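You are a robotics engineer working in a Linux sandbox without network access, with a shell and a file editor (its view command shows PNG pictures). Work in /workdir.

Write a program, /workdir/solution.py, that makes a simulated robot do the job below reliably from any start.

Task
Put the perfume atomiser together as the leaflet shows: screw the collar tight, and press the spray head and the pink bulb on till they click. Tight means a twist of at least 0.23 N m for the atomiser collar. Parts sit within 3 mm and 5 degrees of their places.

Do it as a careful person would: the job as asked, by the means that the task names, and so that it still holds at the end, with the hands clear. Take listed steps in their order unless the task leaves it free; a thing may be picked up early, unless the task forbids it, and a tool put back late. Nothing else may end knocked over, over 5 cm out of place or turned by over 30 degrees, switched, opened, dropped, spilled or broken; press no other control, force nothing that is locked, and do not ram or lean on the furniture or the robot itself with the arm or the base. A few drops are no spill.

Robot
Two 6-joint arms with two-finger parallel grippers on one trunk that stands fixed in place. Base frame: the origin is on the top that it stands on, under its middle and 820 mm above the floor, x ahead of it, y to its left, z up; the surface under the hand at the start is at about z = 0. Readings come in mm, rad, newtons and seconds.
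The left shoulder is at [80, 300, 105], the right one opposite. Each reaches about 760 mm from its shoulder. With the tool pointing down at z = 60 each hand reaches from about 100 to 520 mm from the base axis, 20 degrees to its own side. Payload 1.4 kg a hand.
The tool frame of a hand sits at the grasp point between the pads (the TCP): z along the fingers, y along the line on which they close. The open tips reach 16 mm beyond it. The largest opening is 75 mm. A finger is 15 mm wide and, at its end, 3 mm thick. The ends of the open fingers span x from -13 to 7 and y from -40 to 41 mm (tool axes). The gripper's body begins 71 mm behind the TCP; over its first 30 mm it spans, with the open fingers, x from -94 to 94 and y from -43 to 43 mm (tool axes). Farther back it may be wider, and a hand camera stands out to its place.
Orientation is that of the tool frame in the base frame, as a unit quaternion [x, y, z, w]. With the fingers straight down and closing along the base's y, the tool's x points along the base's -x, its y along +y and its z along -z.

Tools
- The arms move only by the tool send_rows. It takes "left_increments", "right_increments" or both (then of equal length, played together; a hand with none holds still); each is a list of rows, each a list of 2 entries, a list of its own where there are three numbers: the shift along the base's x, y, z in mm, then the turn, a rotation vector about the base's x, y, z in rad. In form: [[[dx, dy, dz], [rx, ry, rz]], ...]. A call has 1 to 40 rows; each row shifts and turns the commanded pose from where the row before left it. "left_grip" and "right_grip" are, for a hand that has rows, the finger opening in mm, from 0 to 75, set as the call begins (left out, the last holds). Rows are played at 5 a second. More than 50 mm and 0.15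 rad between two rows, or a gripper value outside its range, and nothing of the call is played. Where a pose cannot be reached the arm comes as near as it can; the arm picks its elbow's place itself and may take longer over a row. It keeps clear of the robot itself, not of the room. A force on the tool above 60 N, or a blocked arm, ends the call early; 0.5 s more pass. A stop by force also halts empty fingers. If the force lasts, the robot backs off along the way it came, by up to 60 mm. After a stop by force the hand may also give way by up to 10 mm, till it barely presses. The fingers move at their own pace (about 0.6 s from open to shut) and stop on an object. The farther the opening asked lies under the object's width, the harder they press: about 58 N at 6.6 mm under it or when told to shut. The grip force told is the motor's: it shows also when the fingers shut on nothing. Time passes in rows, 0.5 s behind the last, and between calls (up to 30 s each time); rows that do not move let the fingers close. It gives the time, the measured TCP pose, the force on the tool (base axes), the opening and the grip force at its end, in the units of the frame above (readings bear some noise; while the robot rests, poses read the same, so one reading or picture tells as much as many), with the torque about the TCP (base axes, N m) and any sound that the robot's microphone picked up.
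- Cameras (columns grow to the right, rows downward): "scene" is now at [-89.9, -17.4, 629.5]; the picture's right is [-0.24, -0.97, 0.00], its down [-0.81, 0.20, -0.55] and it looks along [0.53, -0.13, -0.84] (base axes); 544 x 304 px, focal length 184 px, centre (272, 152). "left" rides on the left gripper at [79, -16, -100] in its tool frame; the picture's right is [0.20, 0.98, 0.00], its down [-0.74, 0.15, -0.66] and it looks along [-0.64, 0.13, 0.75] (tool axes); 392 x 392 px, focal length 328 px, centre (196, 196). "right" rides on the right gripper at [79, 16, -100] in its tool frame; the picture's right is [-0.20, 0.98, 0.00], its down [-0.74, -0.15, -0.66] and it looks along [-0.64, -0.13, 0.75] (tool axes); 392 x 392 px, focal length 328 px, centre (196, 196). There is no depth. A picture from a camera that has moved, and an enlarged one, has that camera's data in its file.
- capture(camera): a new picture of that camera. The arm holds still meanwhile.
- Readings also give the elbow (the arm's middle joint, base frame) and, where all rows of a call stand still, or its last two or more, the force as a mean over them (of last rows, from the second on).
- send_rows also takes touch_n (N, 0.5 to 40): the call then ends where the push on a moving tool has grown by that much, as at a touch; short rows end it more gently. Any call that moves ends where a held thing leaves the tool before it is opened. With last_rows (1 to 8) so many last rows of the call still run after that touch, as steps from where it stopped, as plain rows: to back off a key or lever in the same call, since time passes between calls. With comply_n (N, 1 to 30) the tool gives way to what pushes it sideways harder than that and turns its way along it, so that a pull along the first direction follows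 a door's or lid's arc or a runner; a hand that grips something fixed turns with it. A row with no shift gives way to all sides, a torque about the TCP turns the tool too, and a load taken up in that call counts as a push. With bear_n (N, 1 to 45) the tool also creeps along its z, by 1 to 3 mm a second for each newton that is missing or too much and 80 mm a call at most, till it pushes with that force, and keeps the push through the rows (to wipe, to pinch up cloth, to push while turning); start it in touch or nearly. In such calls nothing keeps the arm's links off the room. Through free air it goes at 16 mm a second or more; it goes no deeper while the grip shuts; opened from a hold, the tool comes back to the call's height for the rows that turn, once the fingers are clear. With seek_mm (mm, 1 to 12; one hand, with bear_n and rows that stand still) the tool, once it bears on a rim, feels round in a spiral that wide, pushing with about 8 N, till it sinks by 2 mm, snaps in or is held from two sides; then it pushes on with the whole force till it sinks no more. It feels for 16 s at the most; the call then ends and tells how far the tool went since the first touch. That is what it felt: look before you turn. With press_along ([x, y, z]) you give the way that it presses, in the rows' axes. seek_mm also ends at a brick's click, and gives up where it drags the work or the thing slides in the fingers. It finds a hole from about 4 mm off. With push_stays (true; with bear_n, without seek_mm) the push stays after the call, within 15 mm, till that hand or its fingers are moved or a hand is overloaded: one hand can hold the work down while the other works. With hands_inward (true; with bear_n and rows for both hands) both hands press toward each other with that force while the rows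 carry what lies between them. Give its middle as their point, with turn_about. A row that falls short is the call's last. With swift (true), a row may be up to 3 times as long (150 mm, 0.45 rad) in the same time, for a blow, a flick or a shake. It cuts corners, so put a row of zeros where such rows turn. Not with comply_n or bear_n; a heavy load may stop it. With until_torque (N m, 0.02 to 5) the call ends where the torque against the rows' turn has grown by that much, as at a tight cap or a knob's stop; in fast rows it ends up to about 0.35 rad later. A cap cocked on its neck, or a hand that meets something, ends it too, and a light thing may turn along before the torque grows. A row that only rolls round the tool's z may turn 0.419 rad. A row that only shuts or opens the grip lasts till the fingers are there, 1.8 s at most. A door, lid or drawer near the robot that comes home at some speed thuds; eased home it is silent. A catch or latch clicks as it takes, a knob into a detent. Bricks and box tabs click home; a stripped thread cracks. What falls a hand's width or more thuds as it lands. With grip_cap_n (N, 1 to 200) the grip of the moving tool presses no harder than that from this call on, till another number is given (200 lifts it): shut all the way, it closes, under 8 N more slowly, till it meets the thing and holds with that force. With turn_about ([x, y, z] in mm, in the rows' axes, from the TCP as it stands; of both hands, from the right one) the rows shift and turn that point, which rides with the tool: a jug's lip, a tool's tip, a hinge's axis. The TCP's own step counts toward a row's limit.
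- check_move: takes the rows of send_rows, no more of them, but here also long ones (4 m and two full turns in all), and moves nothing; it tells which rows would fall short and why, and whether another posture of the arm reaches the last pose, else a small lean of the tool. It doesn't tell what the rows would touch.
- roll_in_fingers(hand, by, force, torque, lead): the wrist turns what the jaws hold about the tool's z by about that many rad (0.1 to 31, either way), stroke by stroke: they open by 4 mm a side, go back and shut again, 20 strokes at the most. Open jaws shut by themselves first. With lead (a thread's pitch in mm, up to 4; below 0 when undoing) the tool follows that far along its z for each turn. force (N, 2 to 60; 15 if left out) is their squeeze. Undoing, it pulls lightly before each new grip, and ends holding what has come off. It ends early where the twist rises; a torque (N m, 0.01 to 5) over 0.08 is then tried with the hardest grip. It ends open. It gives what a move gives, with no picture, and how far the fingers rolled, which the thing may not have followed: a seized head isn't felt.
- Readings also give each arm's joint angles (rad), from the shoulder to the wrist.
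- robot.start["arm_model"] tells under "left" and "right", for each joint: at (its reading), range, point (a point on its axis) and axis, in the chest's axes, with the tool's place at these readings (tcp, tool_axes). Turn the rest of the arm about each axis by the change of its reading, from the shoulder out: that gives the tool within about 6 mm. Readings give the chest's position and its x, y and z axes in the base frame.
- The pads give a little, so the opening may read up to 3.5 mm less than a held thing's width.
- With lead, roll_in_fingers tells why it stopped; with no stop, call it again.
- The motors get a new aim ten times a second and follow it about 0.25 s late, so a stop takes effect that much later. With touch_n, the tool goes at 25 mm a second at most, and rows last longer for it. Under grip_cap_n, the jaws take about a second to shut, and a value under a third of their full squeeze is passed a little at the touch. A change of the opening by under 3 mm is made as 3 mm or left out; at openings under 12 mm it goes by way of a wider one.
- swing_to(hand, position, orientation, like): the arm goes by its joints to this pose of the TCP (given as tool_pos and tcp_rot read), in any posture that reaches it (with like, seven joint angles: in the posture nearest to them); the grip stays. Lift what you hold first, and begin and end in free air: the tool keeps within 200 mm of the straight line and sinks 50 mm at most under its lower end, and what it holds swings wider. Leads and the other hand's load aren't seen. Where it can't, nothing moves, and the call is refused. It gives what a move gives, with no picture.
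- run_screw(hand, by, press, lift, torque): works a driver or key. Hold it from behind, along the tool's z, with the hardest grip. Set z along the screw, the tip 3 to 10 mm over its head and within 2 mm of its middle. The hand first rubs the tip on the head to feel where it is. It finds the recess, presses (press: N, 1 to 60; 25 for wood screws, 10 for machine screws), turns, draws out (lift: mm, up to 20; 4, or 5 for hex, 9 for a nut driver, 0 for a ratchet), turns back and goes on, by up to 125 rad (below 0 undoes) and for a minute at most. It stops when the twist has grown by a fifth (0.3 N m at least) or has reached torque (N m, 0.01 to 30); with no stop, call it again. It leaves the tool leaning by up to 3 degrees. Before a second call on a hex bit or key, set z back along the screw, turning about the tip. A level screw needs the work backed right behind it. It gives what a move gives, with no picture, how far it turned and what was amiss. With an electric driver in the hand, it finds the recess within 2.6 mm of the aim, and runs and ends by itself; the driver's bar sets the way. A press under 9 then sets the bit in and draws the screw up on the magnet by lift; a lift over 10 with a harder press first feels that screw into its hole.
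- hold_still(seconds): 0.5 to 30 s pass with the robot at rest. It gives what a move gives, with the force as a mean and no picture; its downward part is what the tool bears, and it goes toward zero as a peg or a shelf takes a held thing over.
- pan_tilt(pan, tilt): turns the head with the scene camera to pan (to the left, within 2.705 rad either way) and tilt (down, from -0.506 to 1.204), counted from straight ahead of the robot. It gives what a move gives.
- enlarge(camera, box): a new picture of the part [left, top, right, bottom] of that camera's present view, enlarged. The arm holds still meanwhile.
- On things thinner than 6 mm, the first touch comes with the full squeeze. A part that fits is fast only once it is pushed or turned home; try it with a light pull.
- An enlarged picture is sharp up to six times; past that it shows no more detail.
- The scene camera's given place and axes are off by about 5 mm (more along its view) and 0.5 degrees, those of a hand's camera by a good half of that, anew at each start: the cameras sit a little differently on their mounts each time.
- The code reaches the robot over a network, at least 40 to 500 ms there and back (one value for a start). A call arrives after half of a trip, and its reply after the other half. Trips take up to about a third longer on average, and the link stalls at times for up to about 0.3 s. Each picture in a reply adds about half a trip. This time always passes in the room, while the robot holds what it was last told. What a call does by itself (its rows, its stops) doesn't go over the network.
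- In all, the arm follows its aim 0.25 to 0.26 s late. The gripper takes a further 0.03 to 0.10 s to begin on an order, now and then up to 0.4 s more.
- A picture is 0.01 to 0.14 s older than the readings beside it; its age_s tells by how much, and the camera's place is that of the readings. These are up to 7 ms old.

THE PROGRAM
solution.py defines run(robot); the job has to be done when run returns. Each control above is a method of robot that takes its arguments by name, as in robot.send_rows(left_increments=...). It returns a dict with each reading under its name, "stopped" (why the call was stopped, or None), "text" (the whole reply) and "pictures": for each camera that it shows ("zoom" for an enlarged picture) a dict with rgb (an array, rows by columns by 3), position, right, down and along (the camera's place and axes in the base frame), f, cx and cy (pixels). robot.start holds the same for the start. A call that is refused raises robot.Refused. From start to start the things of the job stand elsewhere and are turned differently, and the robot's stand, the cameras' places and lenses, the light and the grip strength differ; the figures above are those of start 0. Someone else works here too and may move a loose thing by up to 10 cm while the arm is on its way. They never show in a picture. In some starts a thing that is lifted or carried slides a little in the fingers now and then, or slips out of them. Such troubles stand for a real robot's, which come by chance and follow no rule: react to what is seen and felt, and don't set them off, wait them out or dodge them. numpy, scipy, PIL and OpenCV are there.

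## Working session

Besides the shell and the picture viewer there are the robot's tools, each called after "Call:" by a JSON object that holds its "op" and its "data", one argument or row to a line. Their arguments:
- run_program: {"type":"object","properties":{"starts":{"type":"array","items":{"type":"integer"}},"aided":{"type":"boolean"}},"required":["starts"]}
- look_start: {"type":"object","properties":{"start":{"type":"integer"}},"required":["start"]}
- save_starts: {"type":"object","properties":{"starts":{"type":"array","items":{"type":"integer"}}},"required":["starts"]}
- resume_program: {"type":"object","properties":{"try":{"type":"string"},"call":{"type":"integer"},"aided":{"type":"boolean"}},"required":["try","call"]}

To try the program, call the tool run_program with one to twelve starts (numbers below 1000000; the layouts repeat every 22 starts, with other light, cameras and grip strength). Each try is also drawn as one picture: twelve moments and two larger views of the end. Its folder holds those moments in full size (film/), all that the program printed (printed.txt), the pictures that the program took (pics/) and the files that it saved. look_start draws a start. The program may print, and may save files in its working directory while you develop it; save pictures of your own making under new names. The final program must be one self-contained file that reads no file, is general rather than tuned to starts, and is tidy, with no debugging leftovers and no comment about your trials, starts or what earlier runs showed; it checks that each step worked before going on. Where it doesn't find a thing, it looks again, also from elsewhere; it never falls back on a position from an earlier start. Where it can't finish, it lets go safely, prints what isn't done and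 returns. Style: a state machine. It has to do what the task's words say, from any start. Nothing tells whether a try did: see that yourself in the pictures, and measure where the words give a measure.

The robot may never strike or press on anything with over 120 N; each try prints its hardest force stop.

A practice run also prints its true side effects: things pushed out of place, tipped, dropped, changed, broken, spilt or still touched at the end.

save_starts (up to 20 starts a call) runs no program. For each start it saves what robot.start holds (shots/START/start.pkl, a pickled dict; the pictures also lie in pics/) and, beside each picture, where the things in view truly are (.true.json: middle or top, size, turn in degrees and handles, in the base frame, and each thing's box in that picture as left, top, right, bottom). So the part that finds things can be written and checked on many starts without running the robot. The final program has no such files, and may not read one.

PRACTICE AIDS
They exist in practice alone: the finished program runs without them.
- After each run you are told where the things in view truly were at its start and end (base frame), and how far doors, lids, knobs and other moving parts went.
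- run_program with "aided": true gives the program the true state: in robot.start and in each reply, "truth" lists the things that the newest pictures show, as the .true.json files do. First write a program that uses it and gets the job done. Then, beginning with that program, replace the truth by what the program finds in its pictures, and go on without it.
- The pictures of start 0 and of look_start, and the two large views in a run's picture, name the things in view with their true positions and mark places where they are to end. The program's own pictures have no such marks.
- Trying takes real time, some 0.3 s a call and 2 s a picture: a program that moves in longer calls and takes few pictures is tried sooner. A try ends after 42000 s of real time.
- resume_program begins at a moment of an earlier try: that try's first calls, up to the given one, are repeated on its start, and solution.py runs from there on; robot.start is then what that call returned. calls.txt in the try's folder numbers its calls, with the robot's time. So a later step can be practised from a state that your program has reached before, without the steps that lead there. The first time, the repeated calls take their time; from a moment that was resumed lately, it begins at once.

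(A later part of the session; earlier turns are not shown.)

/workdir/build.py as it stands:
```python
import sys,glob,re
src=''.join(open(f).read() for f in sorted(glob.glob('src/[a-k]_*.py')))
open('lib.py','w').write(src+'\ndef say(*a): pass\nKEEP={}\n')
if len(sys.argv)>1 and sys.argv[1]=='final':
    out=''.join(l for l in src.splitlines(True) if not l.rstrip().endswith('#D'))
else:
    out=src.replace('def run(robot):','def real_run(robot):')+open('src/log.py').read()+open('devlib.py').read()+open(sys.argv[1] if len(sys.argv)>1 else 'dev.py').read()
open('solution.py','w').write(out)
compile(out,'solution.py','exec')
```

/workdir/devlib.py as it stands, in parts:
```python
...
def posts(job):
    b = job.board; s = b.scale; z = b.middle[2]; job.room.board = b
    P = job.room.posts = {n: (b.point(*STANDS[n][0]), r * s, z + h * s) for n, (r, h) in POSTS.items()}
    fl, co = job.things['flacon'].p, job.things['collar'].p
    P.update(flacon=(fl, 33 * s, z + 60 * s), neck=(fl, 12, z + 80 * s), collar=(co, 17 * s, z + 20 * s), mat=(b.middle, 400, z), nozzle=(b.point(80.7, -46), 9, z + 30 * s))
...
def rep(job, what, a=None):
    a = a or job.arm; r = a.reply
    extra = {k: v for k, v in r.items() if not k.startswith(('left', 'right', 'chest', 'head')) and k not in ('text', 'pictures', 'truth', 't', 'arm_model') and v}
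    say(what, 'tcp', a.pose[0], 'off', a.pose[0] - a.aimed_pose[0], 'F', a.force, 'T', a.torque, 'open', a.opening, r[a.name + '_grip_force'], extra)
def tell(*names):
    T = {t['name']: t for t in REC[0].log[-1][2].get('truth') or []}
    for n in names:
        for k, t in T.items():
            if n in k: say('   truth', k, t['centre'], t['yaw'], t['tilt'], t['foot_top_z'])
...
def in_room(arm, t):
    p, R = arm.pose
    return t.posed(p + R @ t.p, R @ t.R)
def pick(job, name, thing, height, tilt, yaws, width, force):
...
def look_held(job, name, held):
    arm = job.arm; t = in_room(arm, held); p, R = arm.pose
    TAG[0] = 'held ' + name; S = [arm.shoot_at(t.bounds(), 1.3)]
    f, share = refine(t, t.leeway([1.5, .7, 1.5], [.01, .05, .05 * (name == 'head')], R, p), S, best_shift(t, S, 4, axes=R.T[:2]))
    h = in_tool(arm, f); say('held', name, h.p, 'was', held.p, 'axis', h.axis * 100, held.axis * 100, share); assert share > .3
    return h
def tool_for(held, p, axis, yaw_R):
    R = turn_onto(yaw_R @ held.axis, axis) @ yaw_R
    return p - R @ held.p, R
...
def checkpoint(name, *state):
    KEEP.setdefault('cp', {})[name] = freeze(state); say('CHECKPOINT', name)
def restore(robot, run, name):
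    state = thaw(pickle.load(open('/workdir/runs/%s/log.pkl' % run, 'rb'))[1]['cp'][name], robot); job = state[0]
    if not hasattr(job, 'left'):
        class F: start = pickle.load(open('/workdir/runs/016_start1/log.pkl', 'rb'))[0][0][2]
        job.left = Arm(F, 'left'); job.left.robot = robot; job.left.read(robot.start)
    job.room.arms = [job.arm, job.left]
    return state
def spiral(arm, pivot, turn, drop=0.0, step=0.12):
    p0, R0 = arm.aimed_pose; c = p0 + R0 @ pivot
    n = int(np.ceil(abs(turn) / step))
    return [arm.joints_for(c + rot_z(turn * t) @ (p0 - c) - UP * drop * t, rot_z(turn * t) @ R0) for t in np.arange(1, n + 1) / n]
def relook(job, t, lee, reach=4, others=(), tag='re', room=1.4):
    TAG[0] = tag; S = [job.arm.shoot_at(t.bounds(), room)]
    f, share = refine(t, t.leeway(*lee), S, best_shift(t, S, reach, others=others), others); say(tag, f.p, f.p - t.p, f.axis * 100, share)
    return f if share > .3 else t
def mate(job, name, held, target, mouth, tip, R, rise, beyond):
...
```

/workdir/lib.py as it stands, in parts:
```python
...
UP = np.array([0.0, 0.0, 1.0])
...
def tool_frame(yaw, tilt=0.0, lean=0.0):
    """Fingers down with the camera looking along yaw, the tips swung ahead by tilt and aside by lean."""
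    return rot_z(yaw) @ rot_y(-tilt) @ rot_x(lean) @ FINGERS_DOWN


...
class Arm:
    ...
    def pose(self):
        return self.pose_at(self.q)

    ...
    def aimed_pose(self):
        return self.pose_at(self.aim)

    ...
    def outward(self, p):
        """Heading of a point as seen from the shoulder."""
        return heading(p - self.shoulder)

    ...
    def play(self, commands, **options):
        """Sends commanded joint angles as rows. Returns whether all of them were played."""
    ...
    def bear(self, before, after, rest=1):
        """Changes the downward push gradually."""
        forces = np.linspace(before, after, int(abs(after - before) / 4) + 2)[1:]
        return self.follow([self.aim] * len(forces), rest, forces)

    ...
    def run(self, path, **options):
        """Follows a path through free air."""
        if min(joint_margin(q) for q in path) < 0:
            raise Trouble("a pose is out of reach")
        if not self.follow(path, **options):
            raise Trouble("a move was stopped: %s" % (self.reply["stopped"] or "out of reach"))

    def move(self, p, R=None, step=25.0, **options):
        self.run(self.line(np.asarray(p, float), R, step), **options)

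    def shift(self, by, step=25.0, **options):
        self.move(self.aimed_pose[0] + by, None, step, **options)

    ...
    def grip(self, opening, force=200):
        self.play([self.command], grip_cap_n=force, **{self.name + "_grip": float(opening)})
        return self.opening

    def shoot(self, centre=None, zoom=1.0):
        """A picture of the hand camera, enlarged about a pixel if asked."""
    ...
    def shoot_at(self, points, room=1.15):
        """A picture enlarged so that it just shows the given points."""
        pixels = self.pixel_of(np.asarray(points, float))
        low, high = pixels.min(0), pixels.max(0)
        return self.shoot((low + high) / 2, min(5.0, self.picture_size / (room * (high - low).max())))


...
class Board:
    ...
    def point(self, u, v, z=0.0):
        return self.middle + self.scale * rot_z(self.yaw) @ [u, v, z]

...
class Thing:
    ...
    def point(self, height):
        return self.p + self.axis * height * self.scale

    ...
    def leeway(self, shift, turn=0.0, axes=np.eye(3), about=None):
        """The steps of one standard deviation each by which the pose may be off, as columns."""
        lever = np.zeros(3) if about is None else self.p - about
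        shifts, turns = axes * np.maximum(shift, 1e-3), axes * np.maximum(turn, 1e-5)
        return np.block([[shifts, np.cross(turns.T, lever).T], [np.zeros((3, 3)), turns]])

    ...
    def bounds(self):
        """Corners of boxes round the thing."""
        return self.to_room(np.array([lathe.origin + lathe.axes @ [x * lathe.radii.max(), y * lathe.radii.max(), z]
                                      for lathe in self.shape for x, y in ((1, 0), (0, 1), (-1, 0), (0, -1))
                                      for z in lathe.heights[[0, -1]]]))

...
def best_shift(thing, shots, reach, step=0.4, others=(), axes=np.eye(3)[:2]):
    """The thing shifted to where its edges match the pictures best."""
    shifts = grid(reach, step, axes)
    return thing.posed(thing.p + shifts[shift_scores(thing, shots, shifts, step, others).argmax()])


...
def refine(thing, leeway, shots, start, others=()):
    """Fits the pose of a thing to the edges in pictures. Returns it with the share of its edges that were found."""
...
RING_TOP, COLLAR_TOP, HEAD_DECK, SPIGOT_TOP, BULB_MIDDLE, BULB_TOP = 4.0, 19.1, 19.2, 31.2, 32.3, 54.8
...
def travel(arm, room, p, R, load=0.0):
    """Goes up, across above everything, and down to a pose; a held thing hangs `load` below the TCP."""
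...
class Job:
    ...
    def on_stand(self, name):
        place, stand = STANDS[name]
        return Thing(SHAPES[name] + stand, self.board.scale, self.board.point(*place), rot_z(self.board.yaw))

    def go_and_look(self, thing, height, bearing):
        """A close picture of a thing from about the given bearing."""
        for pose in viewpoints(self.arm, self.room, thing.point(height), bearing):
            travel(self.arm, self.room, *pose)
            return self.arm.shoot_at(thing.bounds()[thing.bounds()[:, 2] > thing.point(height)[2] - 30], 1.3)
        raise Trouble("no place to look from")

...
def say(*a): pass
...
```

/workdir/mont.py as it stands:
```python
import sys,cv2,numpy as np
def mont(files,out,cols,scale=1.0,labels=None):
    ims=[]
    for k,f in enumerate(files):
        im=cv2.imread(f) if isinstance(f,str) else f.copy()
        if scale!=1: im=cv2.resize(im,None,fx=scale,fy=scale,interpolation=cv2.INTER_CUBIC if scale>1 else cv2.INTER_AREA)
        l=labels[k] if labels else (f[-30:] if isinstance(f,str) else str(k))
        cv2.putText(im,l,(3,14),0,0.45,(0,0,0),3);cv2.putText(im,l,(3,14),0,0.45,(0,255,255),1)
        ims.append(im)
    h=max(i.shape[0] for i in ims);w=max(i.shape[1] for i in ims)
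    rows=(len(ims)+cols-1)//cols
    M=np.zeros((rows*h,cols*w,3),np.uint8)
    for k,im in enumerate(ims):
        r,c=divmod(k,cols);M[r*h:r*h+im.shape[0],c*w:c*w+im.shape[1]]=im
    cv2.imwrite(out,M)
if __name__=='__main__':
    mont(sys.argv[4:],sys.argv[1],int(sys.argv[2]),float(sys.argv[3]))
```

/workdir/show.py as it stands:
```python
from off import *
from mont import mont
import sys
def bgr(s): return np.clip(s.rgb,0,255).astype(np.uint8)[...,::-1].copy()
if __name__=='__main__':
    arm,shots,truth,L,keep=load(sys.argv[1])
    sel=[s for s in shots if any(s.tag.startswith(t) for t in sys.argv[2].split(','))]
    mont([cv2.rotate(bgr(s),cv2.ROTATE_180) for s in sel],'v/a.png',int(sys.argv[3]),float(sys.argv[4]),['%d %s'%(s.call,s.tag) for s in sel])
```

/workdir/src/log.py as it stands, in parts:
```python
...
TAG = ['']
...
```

```bash
cd /workdir
cat > dev7.py <<'E'
def press(job, name, top=42):
    arm = job.arm; last = 0
    for F in range(6, top + 1, 6):
        arm.bear(last, F, 2); last = F; rep(job, 'press %d' % F); TAG[0] = 'x'; arm.shoot(); tell(name)
    arm.bear(last, 0)
def dev(robot):
    job, held = restore(robot, '028_start1', 'two'); arm, left, room = job.arm, job.left, job.room; s = job.board.scale; z0 = job.board.middle[2]
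    arm.run(spiral(arm, held.p, -.2, 0, .05)); rep(job, 'twist')
    arm.run(spiral(arm, held.p, .04, 0, .05)); rep(job, 'back')
    c = in_room(arm, held); c.R = np.eye(3)
    arm.grip(52); arm.shift(-arm.pose[1][:, 2] * 38, step=10)
    travel(arm, room, np.array([280., -300, 150]), tool_frame(-.6, 0))
    left.grip(75); left.shift(UP * 80, step=10); travel(left, room, np.array([330., 300, 190]), tool_frame(0, .3))
    S = [job.go_and_look(c, 19, outward(c.p) + b) for b in (0.7, -0.7)]
    f, share = refine(c, c.leeway([3, 3, 1], 0.002), S, best_shift(c, S, 7)); say('collar', f.p, f.p - c.p, share); c = f; tell('flacon', 'collar')
    t = job.on_stand('head')
    held = pick(job, 'head', t, 19, 0.0, [job.board.yaw + np.pi / 2], 18, 200)
    arm.shift(UP * 25, step=5); rep(job, 'lifted')
    held = look_held(job, 'head', held); tell('head'); TAG[0] = 'peg'; arm.shoot_at(t.bounds(), 1.3)
    R = tool_frame(outward(c.p), 0); p, R = tool_for(held, c.point(36.6 + 14), UP, R)
    travel(arm, room, p, R, load=20)
    held, c = mate(job, 'head', held, c, 0, 36.6, R, 14, 6)
    p, R = tool_for(held, c.point(26), UP, arm.aimed_pose[1]); arm.move(p, R, step=3); rep(job, 'down')
    arm.play([arm.command]); checkpoint('head on', job, held, c)
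    press(job, 'head')
    held = look_held(job, 'head', held); h = in_room(arm, held)
    arm.grip(40); arm.shift(UP * 30, step=7); h = relook(job, h, ([2, 2, 1], [.002, .002, .05])); tell('head', 'flacon')
    room.posts['neck'] = (c.p, 17, h.point(SPIGOT_TOP)[2]); del room.posts['nozzle']
    arm.play([arm.command]); checkpoint('head', job, h)
    t = job.on_stand('bulb')
    held = pick(job, 'bulb', t, 38, 0.3, [outward(t.p)], 38, 15)
    arm.shift(UP * 25, step=5); rep(job, 'lifted')
    held = look_held(job, 'bulb', held); tell('bulb'); TAG[0] = 'peg'; arm.shoot_at(t.bounds(), 1.3)
    R = tool_frame(outward(c.p), .3); p, R = tool_for(held, h.point(SPIGOT_TOP + 14), UP, R)
    travel(arm, room, p, R, load=40)
    held, h = mate(job, 'bulb', held, h, 0, SPIGOT_TOP, R, 14, 8)
    arm.play([arm.command]); checkpoint('bulb on', job, held, h)
    press(job, 'bulb', 24)
    arm.grip(60); arm.shift(UP * 30, step=7); TAG[0] = 'end'; arm.shoot(); tell('bulb', 'head')
E
python3 build.py dev7.py
```

```text
(no output)
```

Call:
{"op": "resume_program", "data": {
  "try": "028_start1",
  "call": 270,
  "aided": true
}}

```text
start 1: the program ran to its end; ended at 580 s after 55 calls; force stops 0; side effects: atom head is still touched; picture: runs/029_start1/film.png
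truly, at the start (base frame, mm): cut glass flacon middle [269.0, -51.0, 39.0], turned -136.0 degrees; atomiser collar middle [374.0, -251.0, 10.0], turned -177.0 degrees; atomiser bulb middle [300.0, -358.0, 38.0], turned -90.0 degrees; hair dryer switch middle [365.0, 291.0, 40.0], turned to -0.0 degrees (shut 0.0, open 50.0); hot roller middle [372.0, 348.0, 22.0], turned 90.0 degrees; hair dryer middle [348.0, 258.0, 28.0], turned -90.0 degrees; roller heater lid middle [537.0, 244.0, 94.0], turned to -0.0 degrees (shut 0.0, open 95.0); nail lamp button middle [561.0, -246.0, 101.0], slid to -0.0 (shut 0.0, open 3.0); roller heater switch middle [468.0, 169.0, 21.0], turned to -0.0 degrees (shut 0.0, open 50.0); atomiser parts board middle [306.0, -210.0, 27.0], turned -90.0 degrees; roller heater middle [538.0, 244.0, 27.0], turned -90.0 degrees; cleaner start button middle [445.0, 439.0, 17.0], slid to -0.0 (shut 0.0, open 3.0); nail lamp middle [541.0, -191.0, 45.0], turned -90.0 degrees; curling wand cord middle [557.0, -417.0, 41.0]; toothbrush charger middle [567.0, -371.0, 9.0], turned -90.0 degrees; hair dryer cord middle [584.0, 391.0, 48.0]
truly, at the end (base frame, mm): cut glass flacon middle [272.0, -38.0, 39.0], turned -164.0 degrees; dip tube middle [273.0, -37.0, 62.0], turned -107.0 degrees; atomiser collar middle [272.0, -38.0, 78.0], turned 21.0 degrees; spray head middle [263.0, -46.0, 120.0], turned -40.0 degrees; atomiser bulb middle [304.0, -356.0, 38.0], turned -90.0 degrees; hair dryer switch middle [365.0, 291.0, 40.0], turned to -0.0 degrees (shut 0.0, open 50.0); hair dryer middle [348.0, 258.0, 28.0], turned -90.0 degrees; hot roller middle [372.0, 348.0, 22.0], turned 90.0 degrees; atomiser parts board middle [308.0, -207.0, 27.0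], turned -89.0 degrees; roller heater lid middle [537.0, 244.0, 94.0], turned to -0.0 degrees (shut 0.0, open 95.0); roller heater switch middle [468.0, 169.0, 21.0], turned to -0.0 degrees (shut 0.0, open 50.0); cleaner start button middle [445.0, 439.0, 17.0], slid to -0.0 (shut 0.0, open 3.0); wax warmer middle [529.0, 19.0, 30.0], turned -90.0 degrees; roller heater middle [538.0, 244.0, 27.0], turned -90.0 degrees; ultrasonic cleaner lid middle [517.0, 489.0, 92.0], turned to -0.0 degrees (shut 0.0, open 100.0); wide middle drawer middle [98.0, 71.0, -111.0], slid to 0.0 (shut 0.0, open 240.0)
truly, parts that move: hair dryer switch turns from 0 (shut) to 50 (open) degrees: -0 at the start, -0 to -0 on the way, -0 at the end; roller heater lid turns from 0 (shut) to 95 (open) degrees: -0 at the start, -0 to -0 on the way, -0 at the end; nail lamp button slides from 0 (shut) to 3 (open) mm: -0 at the start, -0 to -0 on the way, -0 at the end; roller heater switch turns from 0 (shut) to 50 (open) degrees: -0 at the start, -0 to -0 on the way, -0 at the end; cleaner start button slides from 0 (shut) to 3 (open) mm: -0 at the start, -0 to -0 on the way, -0 at the end; ultrasonic cleaner lid turns from 0 (shut) to 100 (open) degrees: -0 at the start, -0 to -0 on the way, -0 at the end; wide middle drawer slides from 0 (shut) to 240 (open) mm: 0 at the start, 0 to 0 on the way, 0 at the end; roller drawer slides from 0 (shut) to 240 (open) mm: 0 at the start, 0 to 0 on the way, 0 at the end
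ad', held, c, 0, 36.6, R, 14, 6)
              ~~~~^^^^^^^^^^^^^^^^^^^^^^^^^^^^^^^^^^^^^^^^^
  File "solution.py", line 1116, in mate
    arm.move(np.r_[arm.aimed_pose[0][:2], max(p[2], arm.aimed_pose[0][2])], step=5)
    ~~~~~~~~^^^^^^^^^^^^^^^^^^^^^^^^^^^^^^^^^^^^^^^^^^^^^^^^^^^^^^^^^^^^^^^^^^^^^^^
  File "solution.py", line 265, in move
    self.run(self.line(np.asarray(p, float), R, step), **options)
    ~~~~~~~~^^^^^^^^^^^^^^^^^^^^^^^^^^^^^^^^^^^^^^^^^^^^^^^^^^^^^
  File "solution.py", line 260, in run
    raise Trouble("a pose is out of reach")
<run_path>.Trouble: a pose is out of reach
```

```bash
cd /workdir && ./sy; rm -f v/a.png; python3 show.py 029 pre,held,peg,target,hover,end 7 .5
```

```text
[1] twist tcp [282.89 -43.15 79.82] off [-1.62 -0.59 -1. ] F [4.7 0.2 1.5] T [0.02 0.07 0.41] open 29.60 58.70
[2] back tcp [283.76 -42.2 80.05] off [-1.61 0.87 -0.78] F [-5.7 0.3 -0.9] T [-0.04 -0.03 0.05] open 29.60 59.50
[12] collar [280.41 -37.93 63.5 ] [-0.81 0.22 0.6 ] 0.56
[12] flacon [263, -44, 39] -164 0 [0, 79]
[12] collar [263, -44, 78] 21 0 [68, 87]
[12] yaw -0.06 6.84
[15] pre head [3.15 1.73 0.33] 0.86
[20] at grasp tcp [ 296.95 -282.96 25.47] off [-0.12 0.6 -0.21] F [-1.5 -1.3 0.9] T [0.03 0.06 0.03] open 39.50 0.10
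[21] gripped tcp [ 297.02 -282.67 25.47] off [-0.05 0.89 -0.21] F [-0.5 -1.1 3.7] T [ 0.1 -0.04 0.02] open 16.70 59.40
[22] lifted tcp [ 297.81 -283.01 52.32] off [0.73 0.55 1.64] F [ 1.2 -0.8 -3. ] T [ 0.05 -0.02 0. ] open 16.70 59
[23] held head [ 0.18 -0.47 18.3 ] was [-0.14 -0.57 18.84] axis [ -0.77 -0.4 -100. ] [ 0.13 -0.14 -100. ] 0.85
[23] spray head [270, -288, 53] -90 0 [37, 68]
[28] held head [ 0.2 -0.51 18.08] was [ 0.18 -0.47 18.3 ] axis [ -0.44 -0.48 -100. ] [ -0.77 -0.4 -100. ] 0.83
[29] target [281.99 -38.52 62.95] [ 1.58 -0.59 -0.55] 0.90 free [282.09 -38.46 62.7 ]
[35] hover tcp [280.89 -38.27 122.92] off [-0.64 -0.12 1.43] F [ 0.2 -1.2 0.9] T [0. 0.04 0.05] open 16.70 59.80
[37] dipped tcp [280.78 -37.64 114.94] off [-0.98 0.24 3.83] F [-1.2 -3. 2.5] T [0.06 0. 0.02] open 16.70 59
[38] spray head [260, -49, 116] -40 1 [101, 132]
[38] dip tube [264, -44, 62] -108 0 [20, 104]
[38] depth 2.78
[41] held head [ 0.34 -0.07 18.43] was [ 0.2 -0.51 18.08] axis [ -0.58 -0.43 -100. ] [ -0.44 -0.48 -100. ] 0.81
[42] target [284.37 -35.74 60.17] [2.37 2.77 0. ] 0.26 free [284.66 -35.54 59.45]
[52] hover tcp [284.75 -34.84 119.77] off [0.41 0.72 0.7 ] F [0.5 0.8 2.4] T [-0.03 0.07 0.06] open 16.70 58.40
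[54] dipped tcp [284.4 -35.03 118.19] off [-0.12 0.31 9.47] F [-0.9 -1.8 6.3] T [ 0.1 -0.04 0.01] open 16.70 59.50
[55] spray head [263, -46, 120] -40 1 [104, 136]
[55] dip tube [273, -37, 62] -107 0 [20, 104]
[55] depth -2.89
[55] Traceback (most recent call last):
 File "solution.py", line 1011, in run
 try: dev(rec)
 ~~~^^^^^
 File "solution.py", line 1159, in dev
 held, c = mate(job, 'head', held, c, 0, 36.6, R, 14, 6)
 ~~~~^^^^^^^^^^^^^^^^^^^^^^^^^^^^^^^^^^^^^^^^^
 File "solution.py", line 1116, in mate
 arm.move(np.r_[arm.aimed_pose[0][:2], max(p[2], arm.aimed_pose[0][2])], step=5)
 ~~~~~~~~^^^^^^^^^^^^^^^^^^^^^^^^^^^^^^^^^^^^^^^^^^^^^^^^^^^^^^^^^^^^^^^^^^^^^^^
 File "solution.py", line 265, in move
 self.run(self.line(np.asarray(p, float), R, step), **options)
 ~~~~~~~~^^^^^^^^^^^^^^^^^^^^^^^^^^^^^^^^^^^^^^^^^^^^^^^^^^^^^
 File "solution.py", line 260, in run
 raise Trouble("a pose is out of reach")
<run_path>.Trouble: a pose is out of reach
```

```bash
cd /workdir && ls && wc -l src/*.py devlib.py dev*.py
```

```text
build.py
cal.pkl
dev.py
dev1.py
dev2.py
dev3.py
dev4.py
dev5.py
dev6.py
dev7.py
devlib.py
kin.py
lib.py
lib0.py
lib1.py
mont.py
off.py
pics
prof.py
runs
shots
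show.py
solution.py
src
start0
stiff.py
study.py
study2.py
study3.py
study4.py
study5.py
sy
t.py
tab.py
two.py
v
  130 src/a_kin.py
  184 src/b_arm.py
   92 src/c_shot.py
  162 src/d_board.py
  180 src/e_shape.py
   25 src/f_kit.py
  105 src/g_room.py
   37 src/h_survey.py
   66 src/j_job.py
   34 src/log.py
  122 devlib.py
   66 dev.py
   59 dev1.py
   10 dev2.py
   20 dev3.py
   18 dev4.py
   13 dev5.py
   37 dev6.py
   39 dev7.py
  122 devlib.py
 1521 total
```

```bash
cd /workdir && cat src/a_kin.py src/b_arm.py
```

```text
"""Puts the bulb atomiser together with the right arm and its hand camera.

Lengths are in mm, angles in rad. The sizes of the kit are those of the nominal
kit; its real scale, like every position, is measured anew in each run.
"""
import cv2
import numpy as np
from scipy.optimize import least_squares
from scipy.spatial.distance import cdist
from scipy.spatial.transform import Rotation

UP = np.array([0.0, 0.0, 1.0])


class Trouble(Exception):
    """A step did not work out; the state machine decides how to go on."""


# ---------------------------------------------------------------- geometry

def rot_x(a):
    c, s = np.cos(a), np.sin(a)
    return np.array([[1, 0, 0], [0, c, -s], [0, s, c]])


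def rot_y(a):
    c, s = np.cos(a), np.sin(a)
    return np.array([[c, 0, s], [0, 1, 0], [-s, 0, c]])


def rot_z(a):
    c, s = np.cos(a), np.sin(a)
    return np.array([[c, -s, 0], [s, c, 0], [0, 0, 1]])


def rot(vector):
    return Rotation.from_rotvec(vector).as_matrix()


def rot_vector(matrix):
    return Rotation.from_matrix(matrix).as_rotvec()


def norm(v):
    return np.linalg.norm(v, axis=-1)


def unit(v):
    return v / (norm(v)[..., None] + 1e-12)


def wrap(angle):
    return (angle + np.pi) % (2 * np.pi) - np.pi


def heading(v):
    return np.arctan2(v[1], v[0])


def angle_between(a, b):
    return np.arctan2(norm(np.cross(a, b)), np.dot(a, b))


def turn_onto(a, b):
    """The shortest rotation that takes direction a to direction b."""
    return rot(unit(np.cross(a, b)) * angle_between(a, b))


# -------------------------------------------------------------- kinematics

SHOULDERS = {"right": np.array([60.0, -300.0, 105.0]), "left": np.array([60.0, 300.0, 105.0])}
JOINT_SIGN = np.array([1, 1, 1, 1, -1, -1.0])
JOINT_HOME = np.array([0, 0, np.pi / 2, np.pi / 2, np.pi / 2, 0])
JOINT_LOW = np.array([-2.583, -1.536, 0.035, -1.536, 0.035, -2.059])
JOINT_HIGH = np.array([3.019, 2.059, 3.054, 1.536, 3.107, 2.059])
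UPPER_ARM, FOREARM, WRIST = 264.0, np.array([245.0, 0, 60.0]), 74.0
WRIST_TO_TCP = np.array([-44.0, 0, -166.3])
FINGERS_DOWN = np.diag([-1.0, 1.0, -1.0])


def forward(q):
    """Position, from the shoulder, and orientation of the TCP at the joint angles q."""
    a = JOINT_SIGN * (q - JOINT_HOME)
    pitch = a[1] + a[2] + a[3]
    in_plane = (np.array([20.0, 0, 0]) + rot_y(a[1])[:, 2] * UPPER_ARM
                + rot_y(a[1] + a[2]) @ FOREARM - rot_y(pitch)[:, 2] * WRIST)
    hand = rot_z(a[0]) @ rot_y(pitch) @ rot_x(a[4]) @ rot_z(a[5])
    return rot_z(a[0]) @ in_plane + hand @ WRIST_TO_TCP, hand @ FINGERS_DOWN


def inverse(p, R):
    """Joint angles for a pose of the TCP; NaN where it lies out of reach."""
    hand = R @ FINGERS_DOWN
    wrist = p - hand @ WRIST_TO_TCP
    swing = heading(wrist)
    M = rot_z(-swing) @ hand
    pitch = np.arctan2(M[0, 2], M[2, 2])
    r = np.hypot(wrist[0], wrist[1]) - 20 + WRIST * np.sin(pitch)
    z = wrist[2] + WRIST * np.cos(pitch)
    cosine = (UPPER_ARM ** 2 + r * r + z * z - FOREARM @ FOREARM) / (2 * UPPER_ARM * np.hypot(r, z))
    if abs(cosine) > 1:
        return np.full(6, np.nan)
    lift = np.arctan2(r, z) - np.arccos(cosine)
    fore = (np.arctan2(FOREARM[2], FOREARM[0])
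            - np.arctan2(z - UPPER_ARM * np.cos(lift), r - UPPER_ARM * np.sin(lift)))
    angles = [swing, lift, fore - lift, pitch - fore,
              np.arcsin(np.clip(-M[1, 2], -1, 1)), np.arctan2(M[1, 0], M[1, 1])]
    return JOINT_HOME + JOINT_SIGN * angles


def sag(q):
    """How far the links bend under their weight beyond what the motors read."""
    a = JOINT_SIGN * (q - JOINT_HOME)
    upper, fore, hand = np.sin(a[1]), np.cos(a[1] + a[2] - 0.24) - 1, -np.sin(a[1:4].sum())
    return 1e-3 * np.array([0, 2 * upper + 5 * fore + hand, 16 * fore + 6.5 * hand, 2.5 * hand, 8 * np.sin(a[4]), 0])


def joint_margin(q):
    """How far the nearest joint is from its stop; negative if q cannot be taken."""
    return -1.0 if np.isnan(q).any() else min((q - JOINT_LOW).min(), (JOINT_HIGH - q).min())


def levers(q):
    """How far the TCP rises for each rad of each joint, in metres."""
    return np.array([forward(q + 1e-3 * e)[0][2] - forward(q)[0][2] for e in np.eye(6)])


def tool_frame(yaw, tilt=0.0, lean=0.0):
    """Fingers down with the camera looking along yaw, the tips swung ahead by tilt and aside by lean."""
    return rot_z(yaw) @ rot_y(-tilt) @ rot_x(lean) @ FINGERS_DOWN


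# --------------------------------------------------------------------- arm

LIFT = np.eye(6)[1]


class Arm:
    """One arm: moves it in true coordinates despite its offsets and joint friction."""

    DEAD_BAND = np.array([7.0, 15, 16, 12, 13, 13]) * 1e-3
    BACKLASH = np.array([2.4, 0, 0, 0.3, 1.5, 0.9]) * 1e-3
    RUN_UP = np.array([1.0, 0.6, 1.0, -1, 1, 1]) * 0.02
    STIFFNESS = np.array([80.0, 80, 80, 20, 10, 10])

    def __init__(self, robot, name):
        self.robot, self.name = robot, name
        self.shoulder, self.offsets = SHOULDERS[name], np.zeros(6)
        self.mount_shift, self.mount_turn = np.zeros(3), np.zeros(3)
        self.side = np.zeros(6)
        self.sounds = []
        self.read(robot.start)
        self.rebase()
        picture = robot.start["pictures"][name]
        p, R = self.pose_as_read
        place, axes = camera_as_read(picture)
        self.camera_place, self.camera_axes = R.T @ (place - p), R.T @ axes
        self.picture_size = picture["rgb"].shape[1]
        self.focal = picture["f"]

    def read(self, reply):
        self.reply = reply
        p, quaternion, self.force, self.torque = (np.array(reply[self.name + key], float) for key in
                                                  ("_tool_pos", "_tcp_rot", "_ft_force", "_wrist_torque"))
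        self.pose_as_read = p, Rotation.from_quat(quaternion).as_matrix()
        self.motors = inverse(p - SHOULDERS[self.name], self.pose_as_read[1])
        self.q = self.motors + sag(self.motors) - self.side * self.BACKLASH
        self.opening = float(reply[self.name + "_opening"])

    def rebase(self):
        """Takes the measured pose as the commanded one, as the robot does after a stop."""
        self.command, self.lead = self.motors.copy(), self.motors.copy()
        self.aim = self.q.copy()
        self.bias = np.zeros(6)

    def pose_at(self, q):
        p, R = forward(q + self.offsets)
        return self.shoulder + p, R

    @property
    def pose(self):
        return self.pose_at(self.q)

    @property
    def aimed_pose(self):
        return self.pose_at(self.aim)

    def joints_for(self, p, R):
        return inverse(p - self.shoulder, R) - self.offsets

    def outward(self, p):
        """Heading of a point as seen from the shoulder."""
        return heading(p - self.shoulder)

    def radius(self, p):
        return norm((p - self.shoulder)[..., :2])

    def camera_in_tool(self):
        return (self.camera_place + self.camera_axes @ self.mount_shift,
                self.camera_axes @ rot(self.mount_turn))

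    def play(self, commands, **options):
        """Sends commanded joint angles as rows. Returns whether all of them were played."""
        poses = [forward(q) for q in [self.command] + commands]
        rows = [[(p1 - p0).tolist(), rot_vector(R1 @ R0.T).tolist()]
                for (p0, R0), (p1, R1) in zip(poses, poses[1:])]
        reply = self.robot.send_rows(**{self.name + "_increments": rows}, **options)
        self.read(reply)
        self.command = commands[-1].copy()
        if reply["stopped"] or "out of reach" in reply["text"]:
            self.rebase()
            return False
        return True

    def follow(self, path, rest=1, push=0.0, **options):
        """Moves through joint angles, bearing down with push newtons (one value, or one for each step).

        A moving joint's command leads it by its dead band; a resting joint is left slack where it is.
        """
        commands, turned_at = [self.command], self.aim.copy()
        for q, force in zip(path, np.broadcast_to(push, len(path))):
            gone = q - turned_at
            moves = (gone * self.side > 1e-6) | (np.abs(gone) > 0.004)
            self.side = np.where(moves, np.sign(gone), self.side)
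            turned_at = np.where(moves, q, turned_at)
            self.lead = np.where(moves, q - sag(q) + self.bias + self.side * self.DEAD_BAND, self.lead)
            goal = np.clip(self.lead - force * levers(q) / self.STIFFNESS, JOINT_LOW + 0.002, JOINT_HIGH - 0.002)
            commands += self.arc(commands[-1], goal, 1.55)
        commands = commands[1:] + commands[-1:] * rest
        self.aim = turned_at
        return all(self.play(commands[i:i + 40], **options) for i in range(0, len(commands), 40))

    def bear(self, before, after, rest=1):
        """Changes the downward push gradually."""
        forces = np.linspace(before, after, int(abs(after - before) / 4) + 2)[1:]
        return self.follow([self.aim] * len(forces), rest, forces)

    def line(self, p, R=None, step=25.0):
        """Joint angles along the straight line from the aimed pose to another."""
        p0, R0 = self.aimed_pose
        turn = np.zeros(3) if R is None else rot_vector(R @ R0.T)
        count = int(max(1, np.ceil(norm(p - p0) / step), np.ceil(norm(turn) / 0.085)))
        return [self.joints_for(p0 + (p - p0) * t, rot(turn * t) @ R0)
                for t in np.arange(1, count + 1) / count]

    def arc(self, start, end, stride=1.0):
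        """Joint angles along the straight line in joint space."""
        count = 1
        while True:
            path = [start + (end - start) * t for t in np.arange(count + 1) / count]
            poses = [forward(q) for q in path]
            if all(norm(p1 - p0) < 30 * stride and norm(rot_vector(R1 @ R0.T)) < 0.09 * stride
                   for (p0, R0), (p1, R1) in zip(poses, poses[1:])):
                return path[1:]
            count += 1 + count // 4

    def run(self, path, **options):
        """Follows a path through free air."""
        if min(joint_margin(q) for q in path) < 0:
            raise Trouble("a pose is out of reach")
        if not self.follow(path, **options):
            raise Trouble("a move was stopped: %s" % (self.reply["stopped"] or "out of reach"))

    def move(self, p, R=None, step=25.0, **options):
        self.run(self.line(np.asarray(p, float), R, step), **options)

    def shift(self, by, step=25.0, **options):
        self.move(self.aimed_pose[0] + by, None, step, **options)

    def settle(self, p, R, above=0.0, within=0.5, tries=10):
        """Comes to rest, by short run-ups from above, where lowering the shoulder alone leads to a pose."""
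        goal = self.joints_for(p, R)
        hover = goal - LIFT * above / self.radius(p)
        for attempt in range(tries):
            self.run([hover - self.RUN_UP * k for k in (1, 1, 0.6, 0.27, 0)])
            self.bias = np.clip(self.bias + (hover - self.q) / (1 + 0.6 * min(attempt, 3)), -0.04, 0.04)
            height = self.pose[0][2] - self.pose_at(hover)[0][2]
            miss = norm((self.pose_at(self.q + goal - hover)[0] - p)[:2])
            say('   settle', miss, height, (self.q - hover) * 1e3)  #D
            if miss < within * (1 + 0.1 * attempt) and abs(height) < 1 + 0.2 * attempt:
                break
        return miss

    def dip(self, depth, step=2.0, **options):
        """Lowers the hand by the shoulder alone, which keeps it from straying sideways."""
        angle = depth / self.radius(self.pose[0])
        count = int(np.ceil(abs(depth) / step))
        return self.follow([self.aim + LIFT * angle * (i + 1) / count for i in range(count)], **options)

    def grip(self, opening, force=200):
        self.play([self.command], grip_cap_n=force, **{self.name + "_grip": float(opening)})
        return self.opening

    def shoot(self, centre=None, zoom=1.0):
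        """A picture of the hand camera, enlarged about a pixel if asked."""
        if zoom <= 1:
            return Shot(self, self.robot.capture(camera=self.name)["pictures"][self.name])
        half = int(self.picture_size / zoom / 2)
        u, v = np.clip(np.round(centre), half, self.picture_size - half).astype(int).tolist()
        reply = self.robot.enlarge(camera=self.name, box=[u - half, v - half, u + half, v + half])
        return Shot(self, reply["pictures"]["zoom"])

    def pixel_of(self, points, pose=None):
        """Where points of the room are expected in the hand camera's whole picture."""
        p, R = pose or self.pose
        place, axes = self.camera_in_tool()
        local = ((points - p) @ R - place) @ axes
        return local[..., :2] / np.maximum(local[..., 2:], 1.0) * self.focal + self.picture_size / 2

    def shoot_at(self, points, room=1.15):
        """A picture enlarged so that it just shows the given points."""
        pixels = self.pixel_of(np.asarray(points, float))
        low, high = pixels.min(0), pixels.max(0)
        return self.shoot((low + high) / 2, min(5.0, self.picture_size / (room * (high - low).max())))
```

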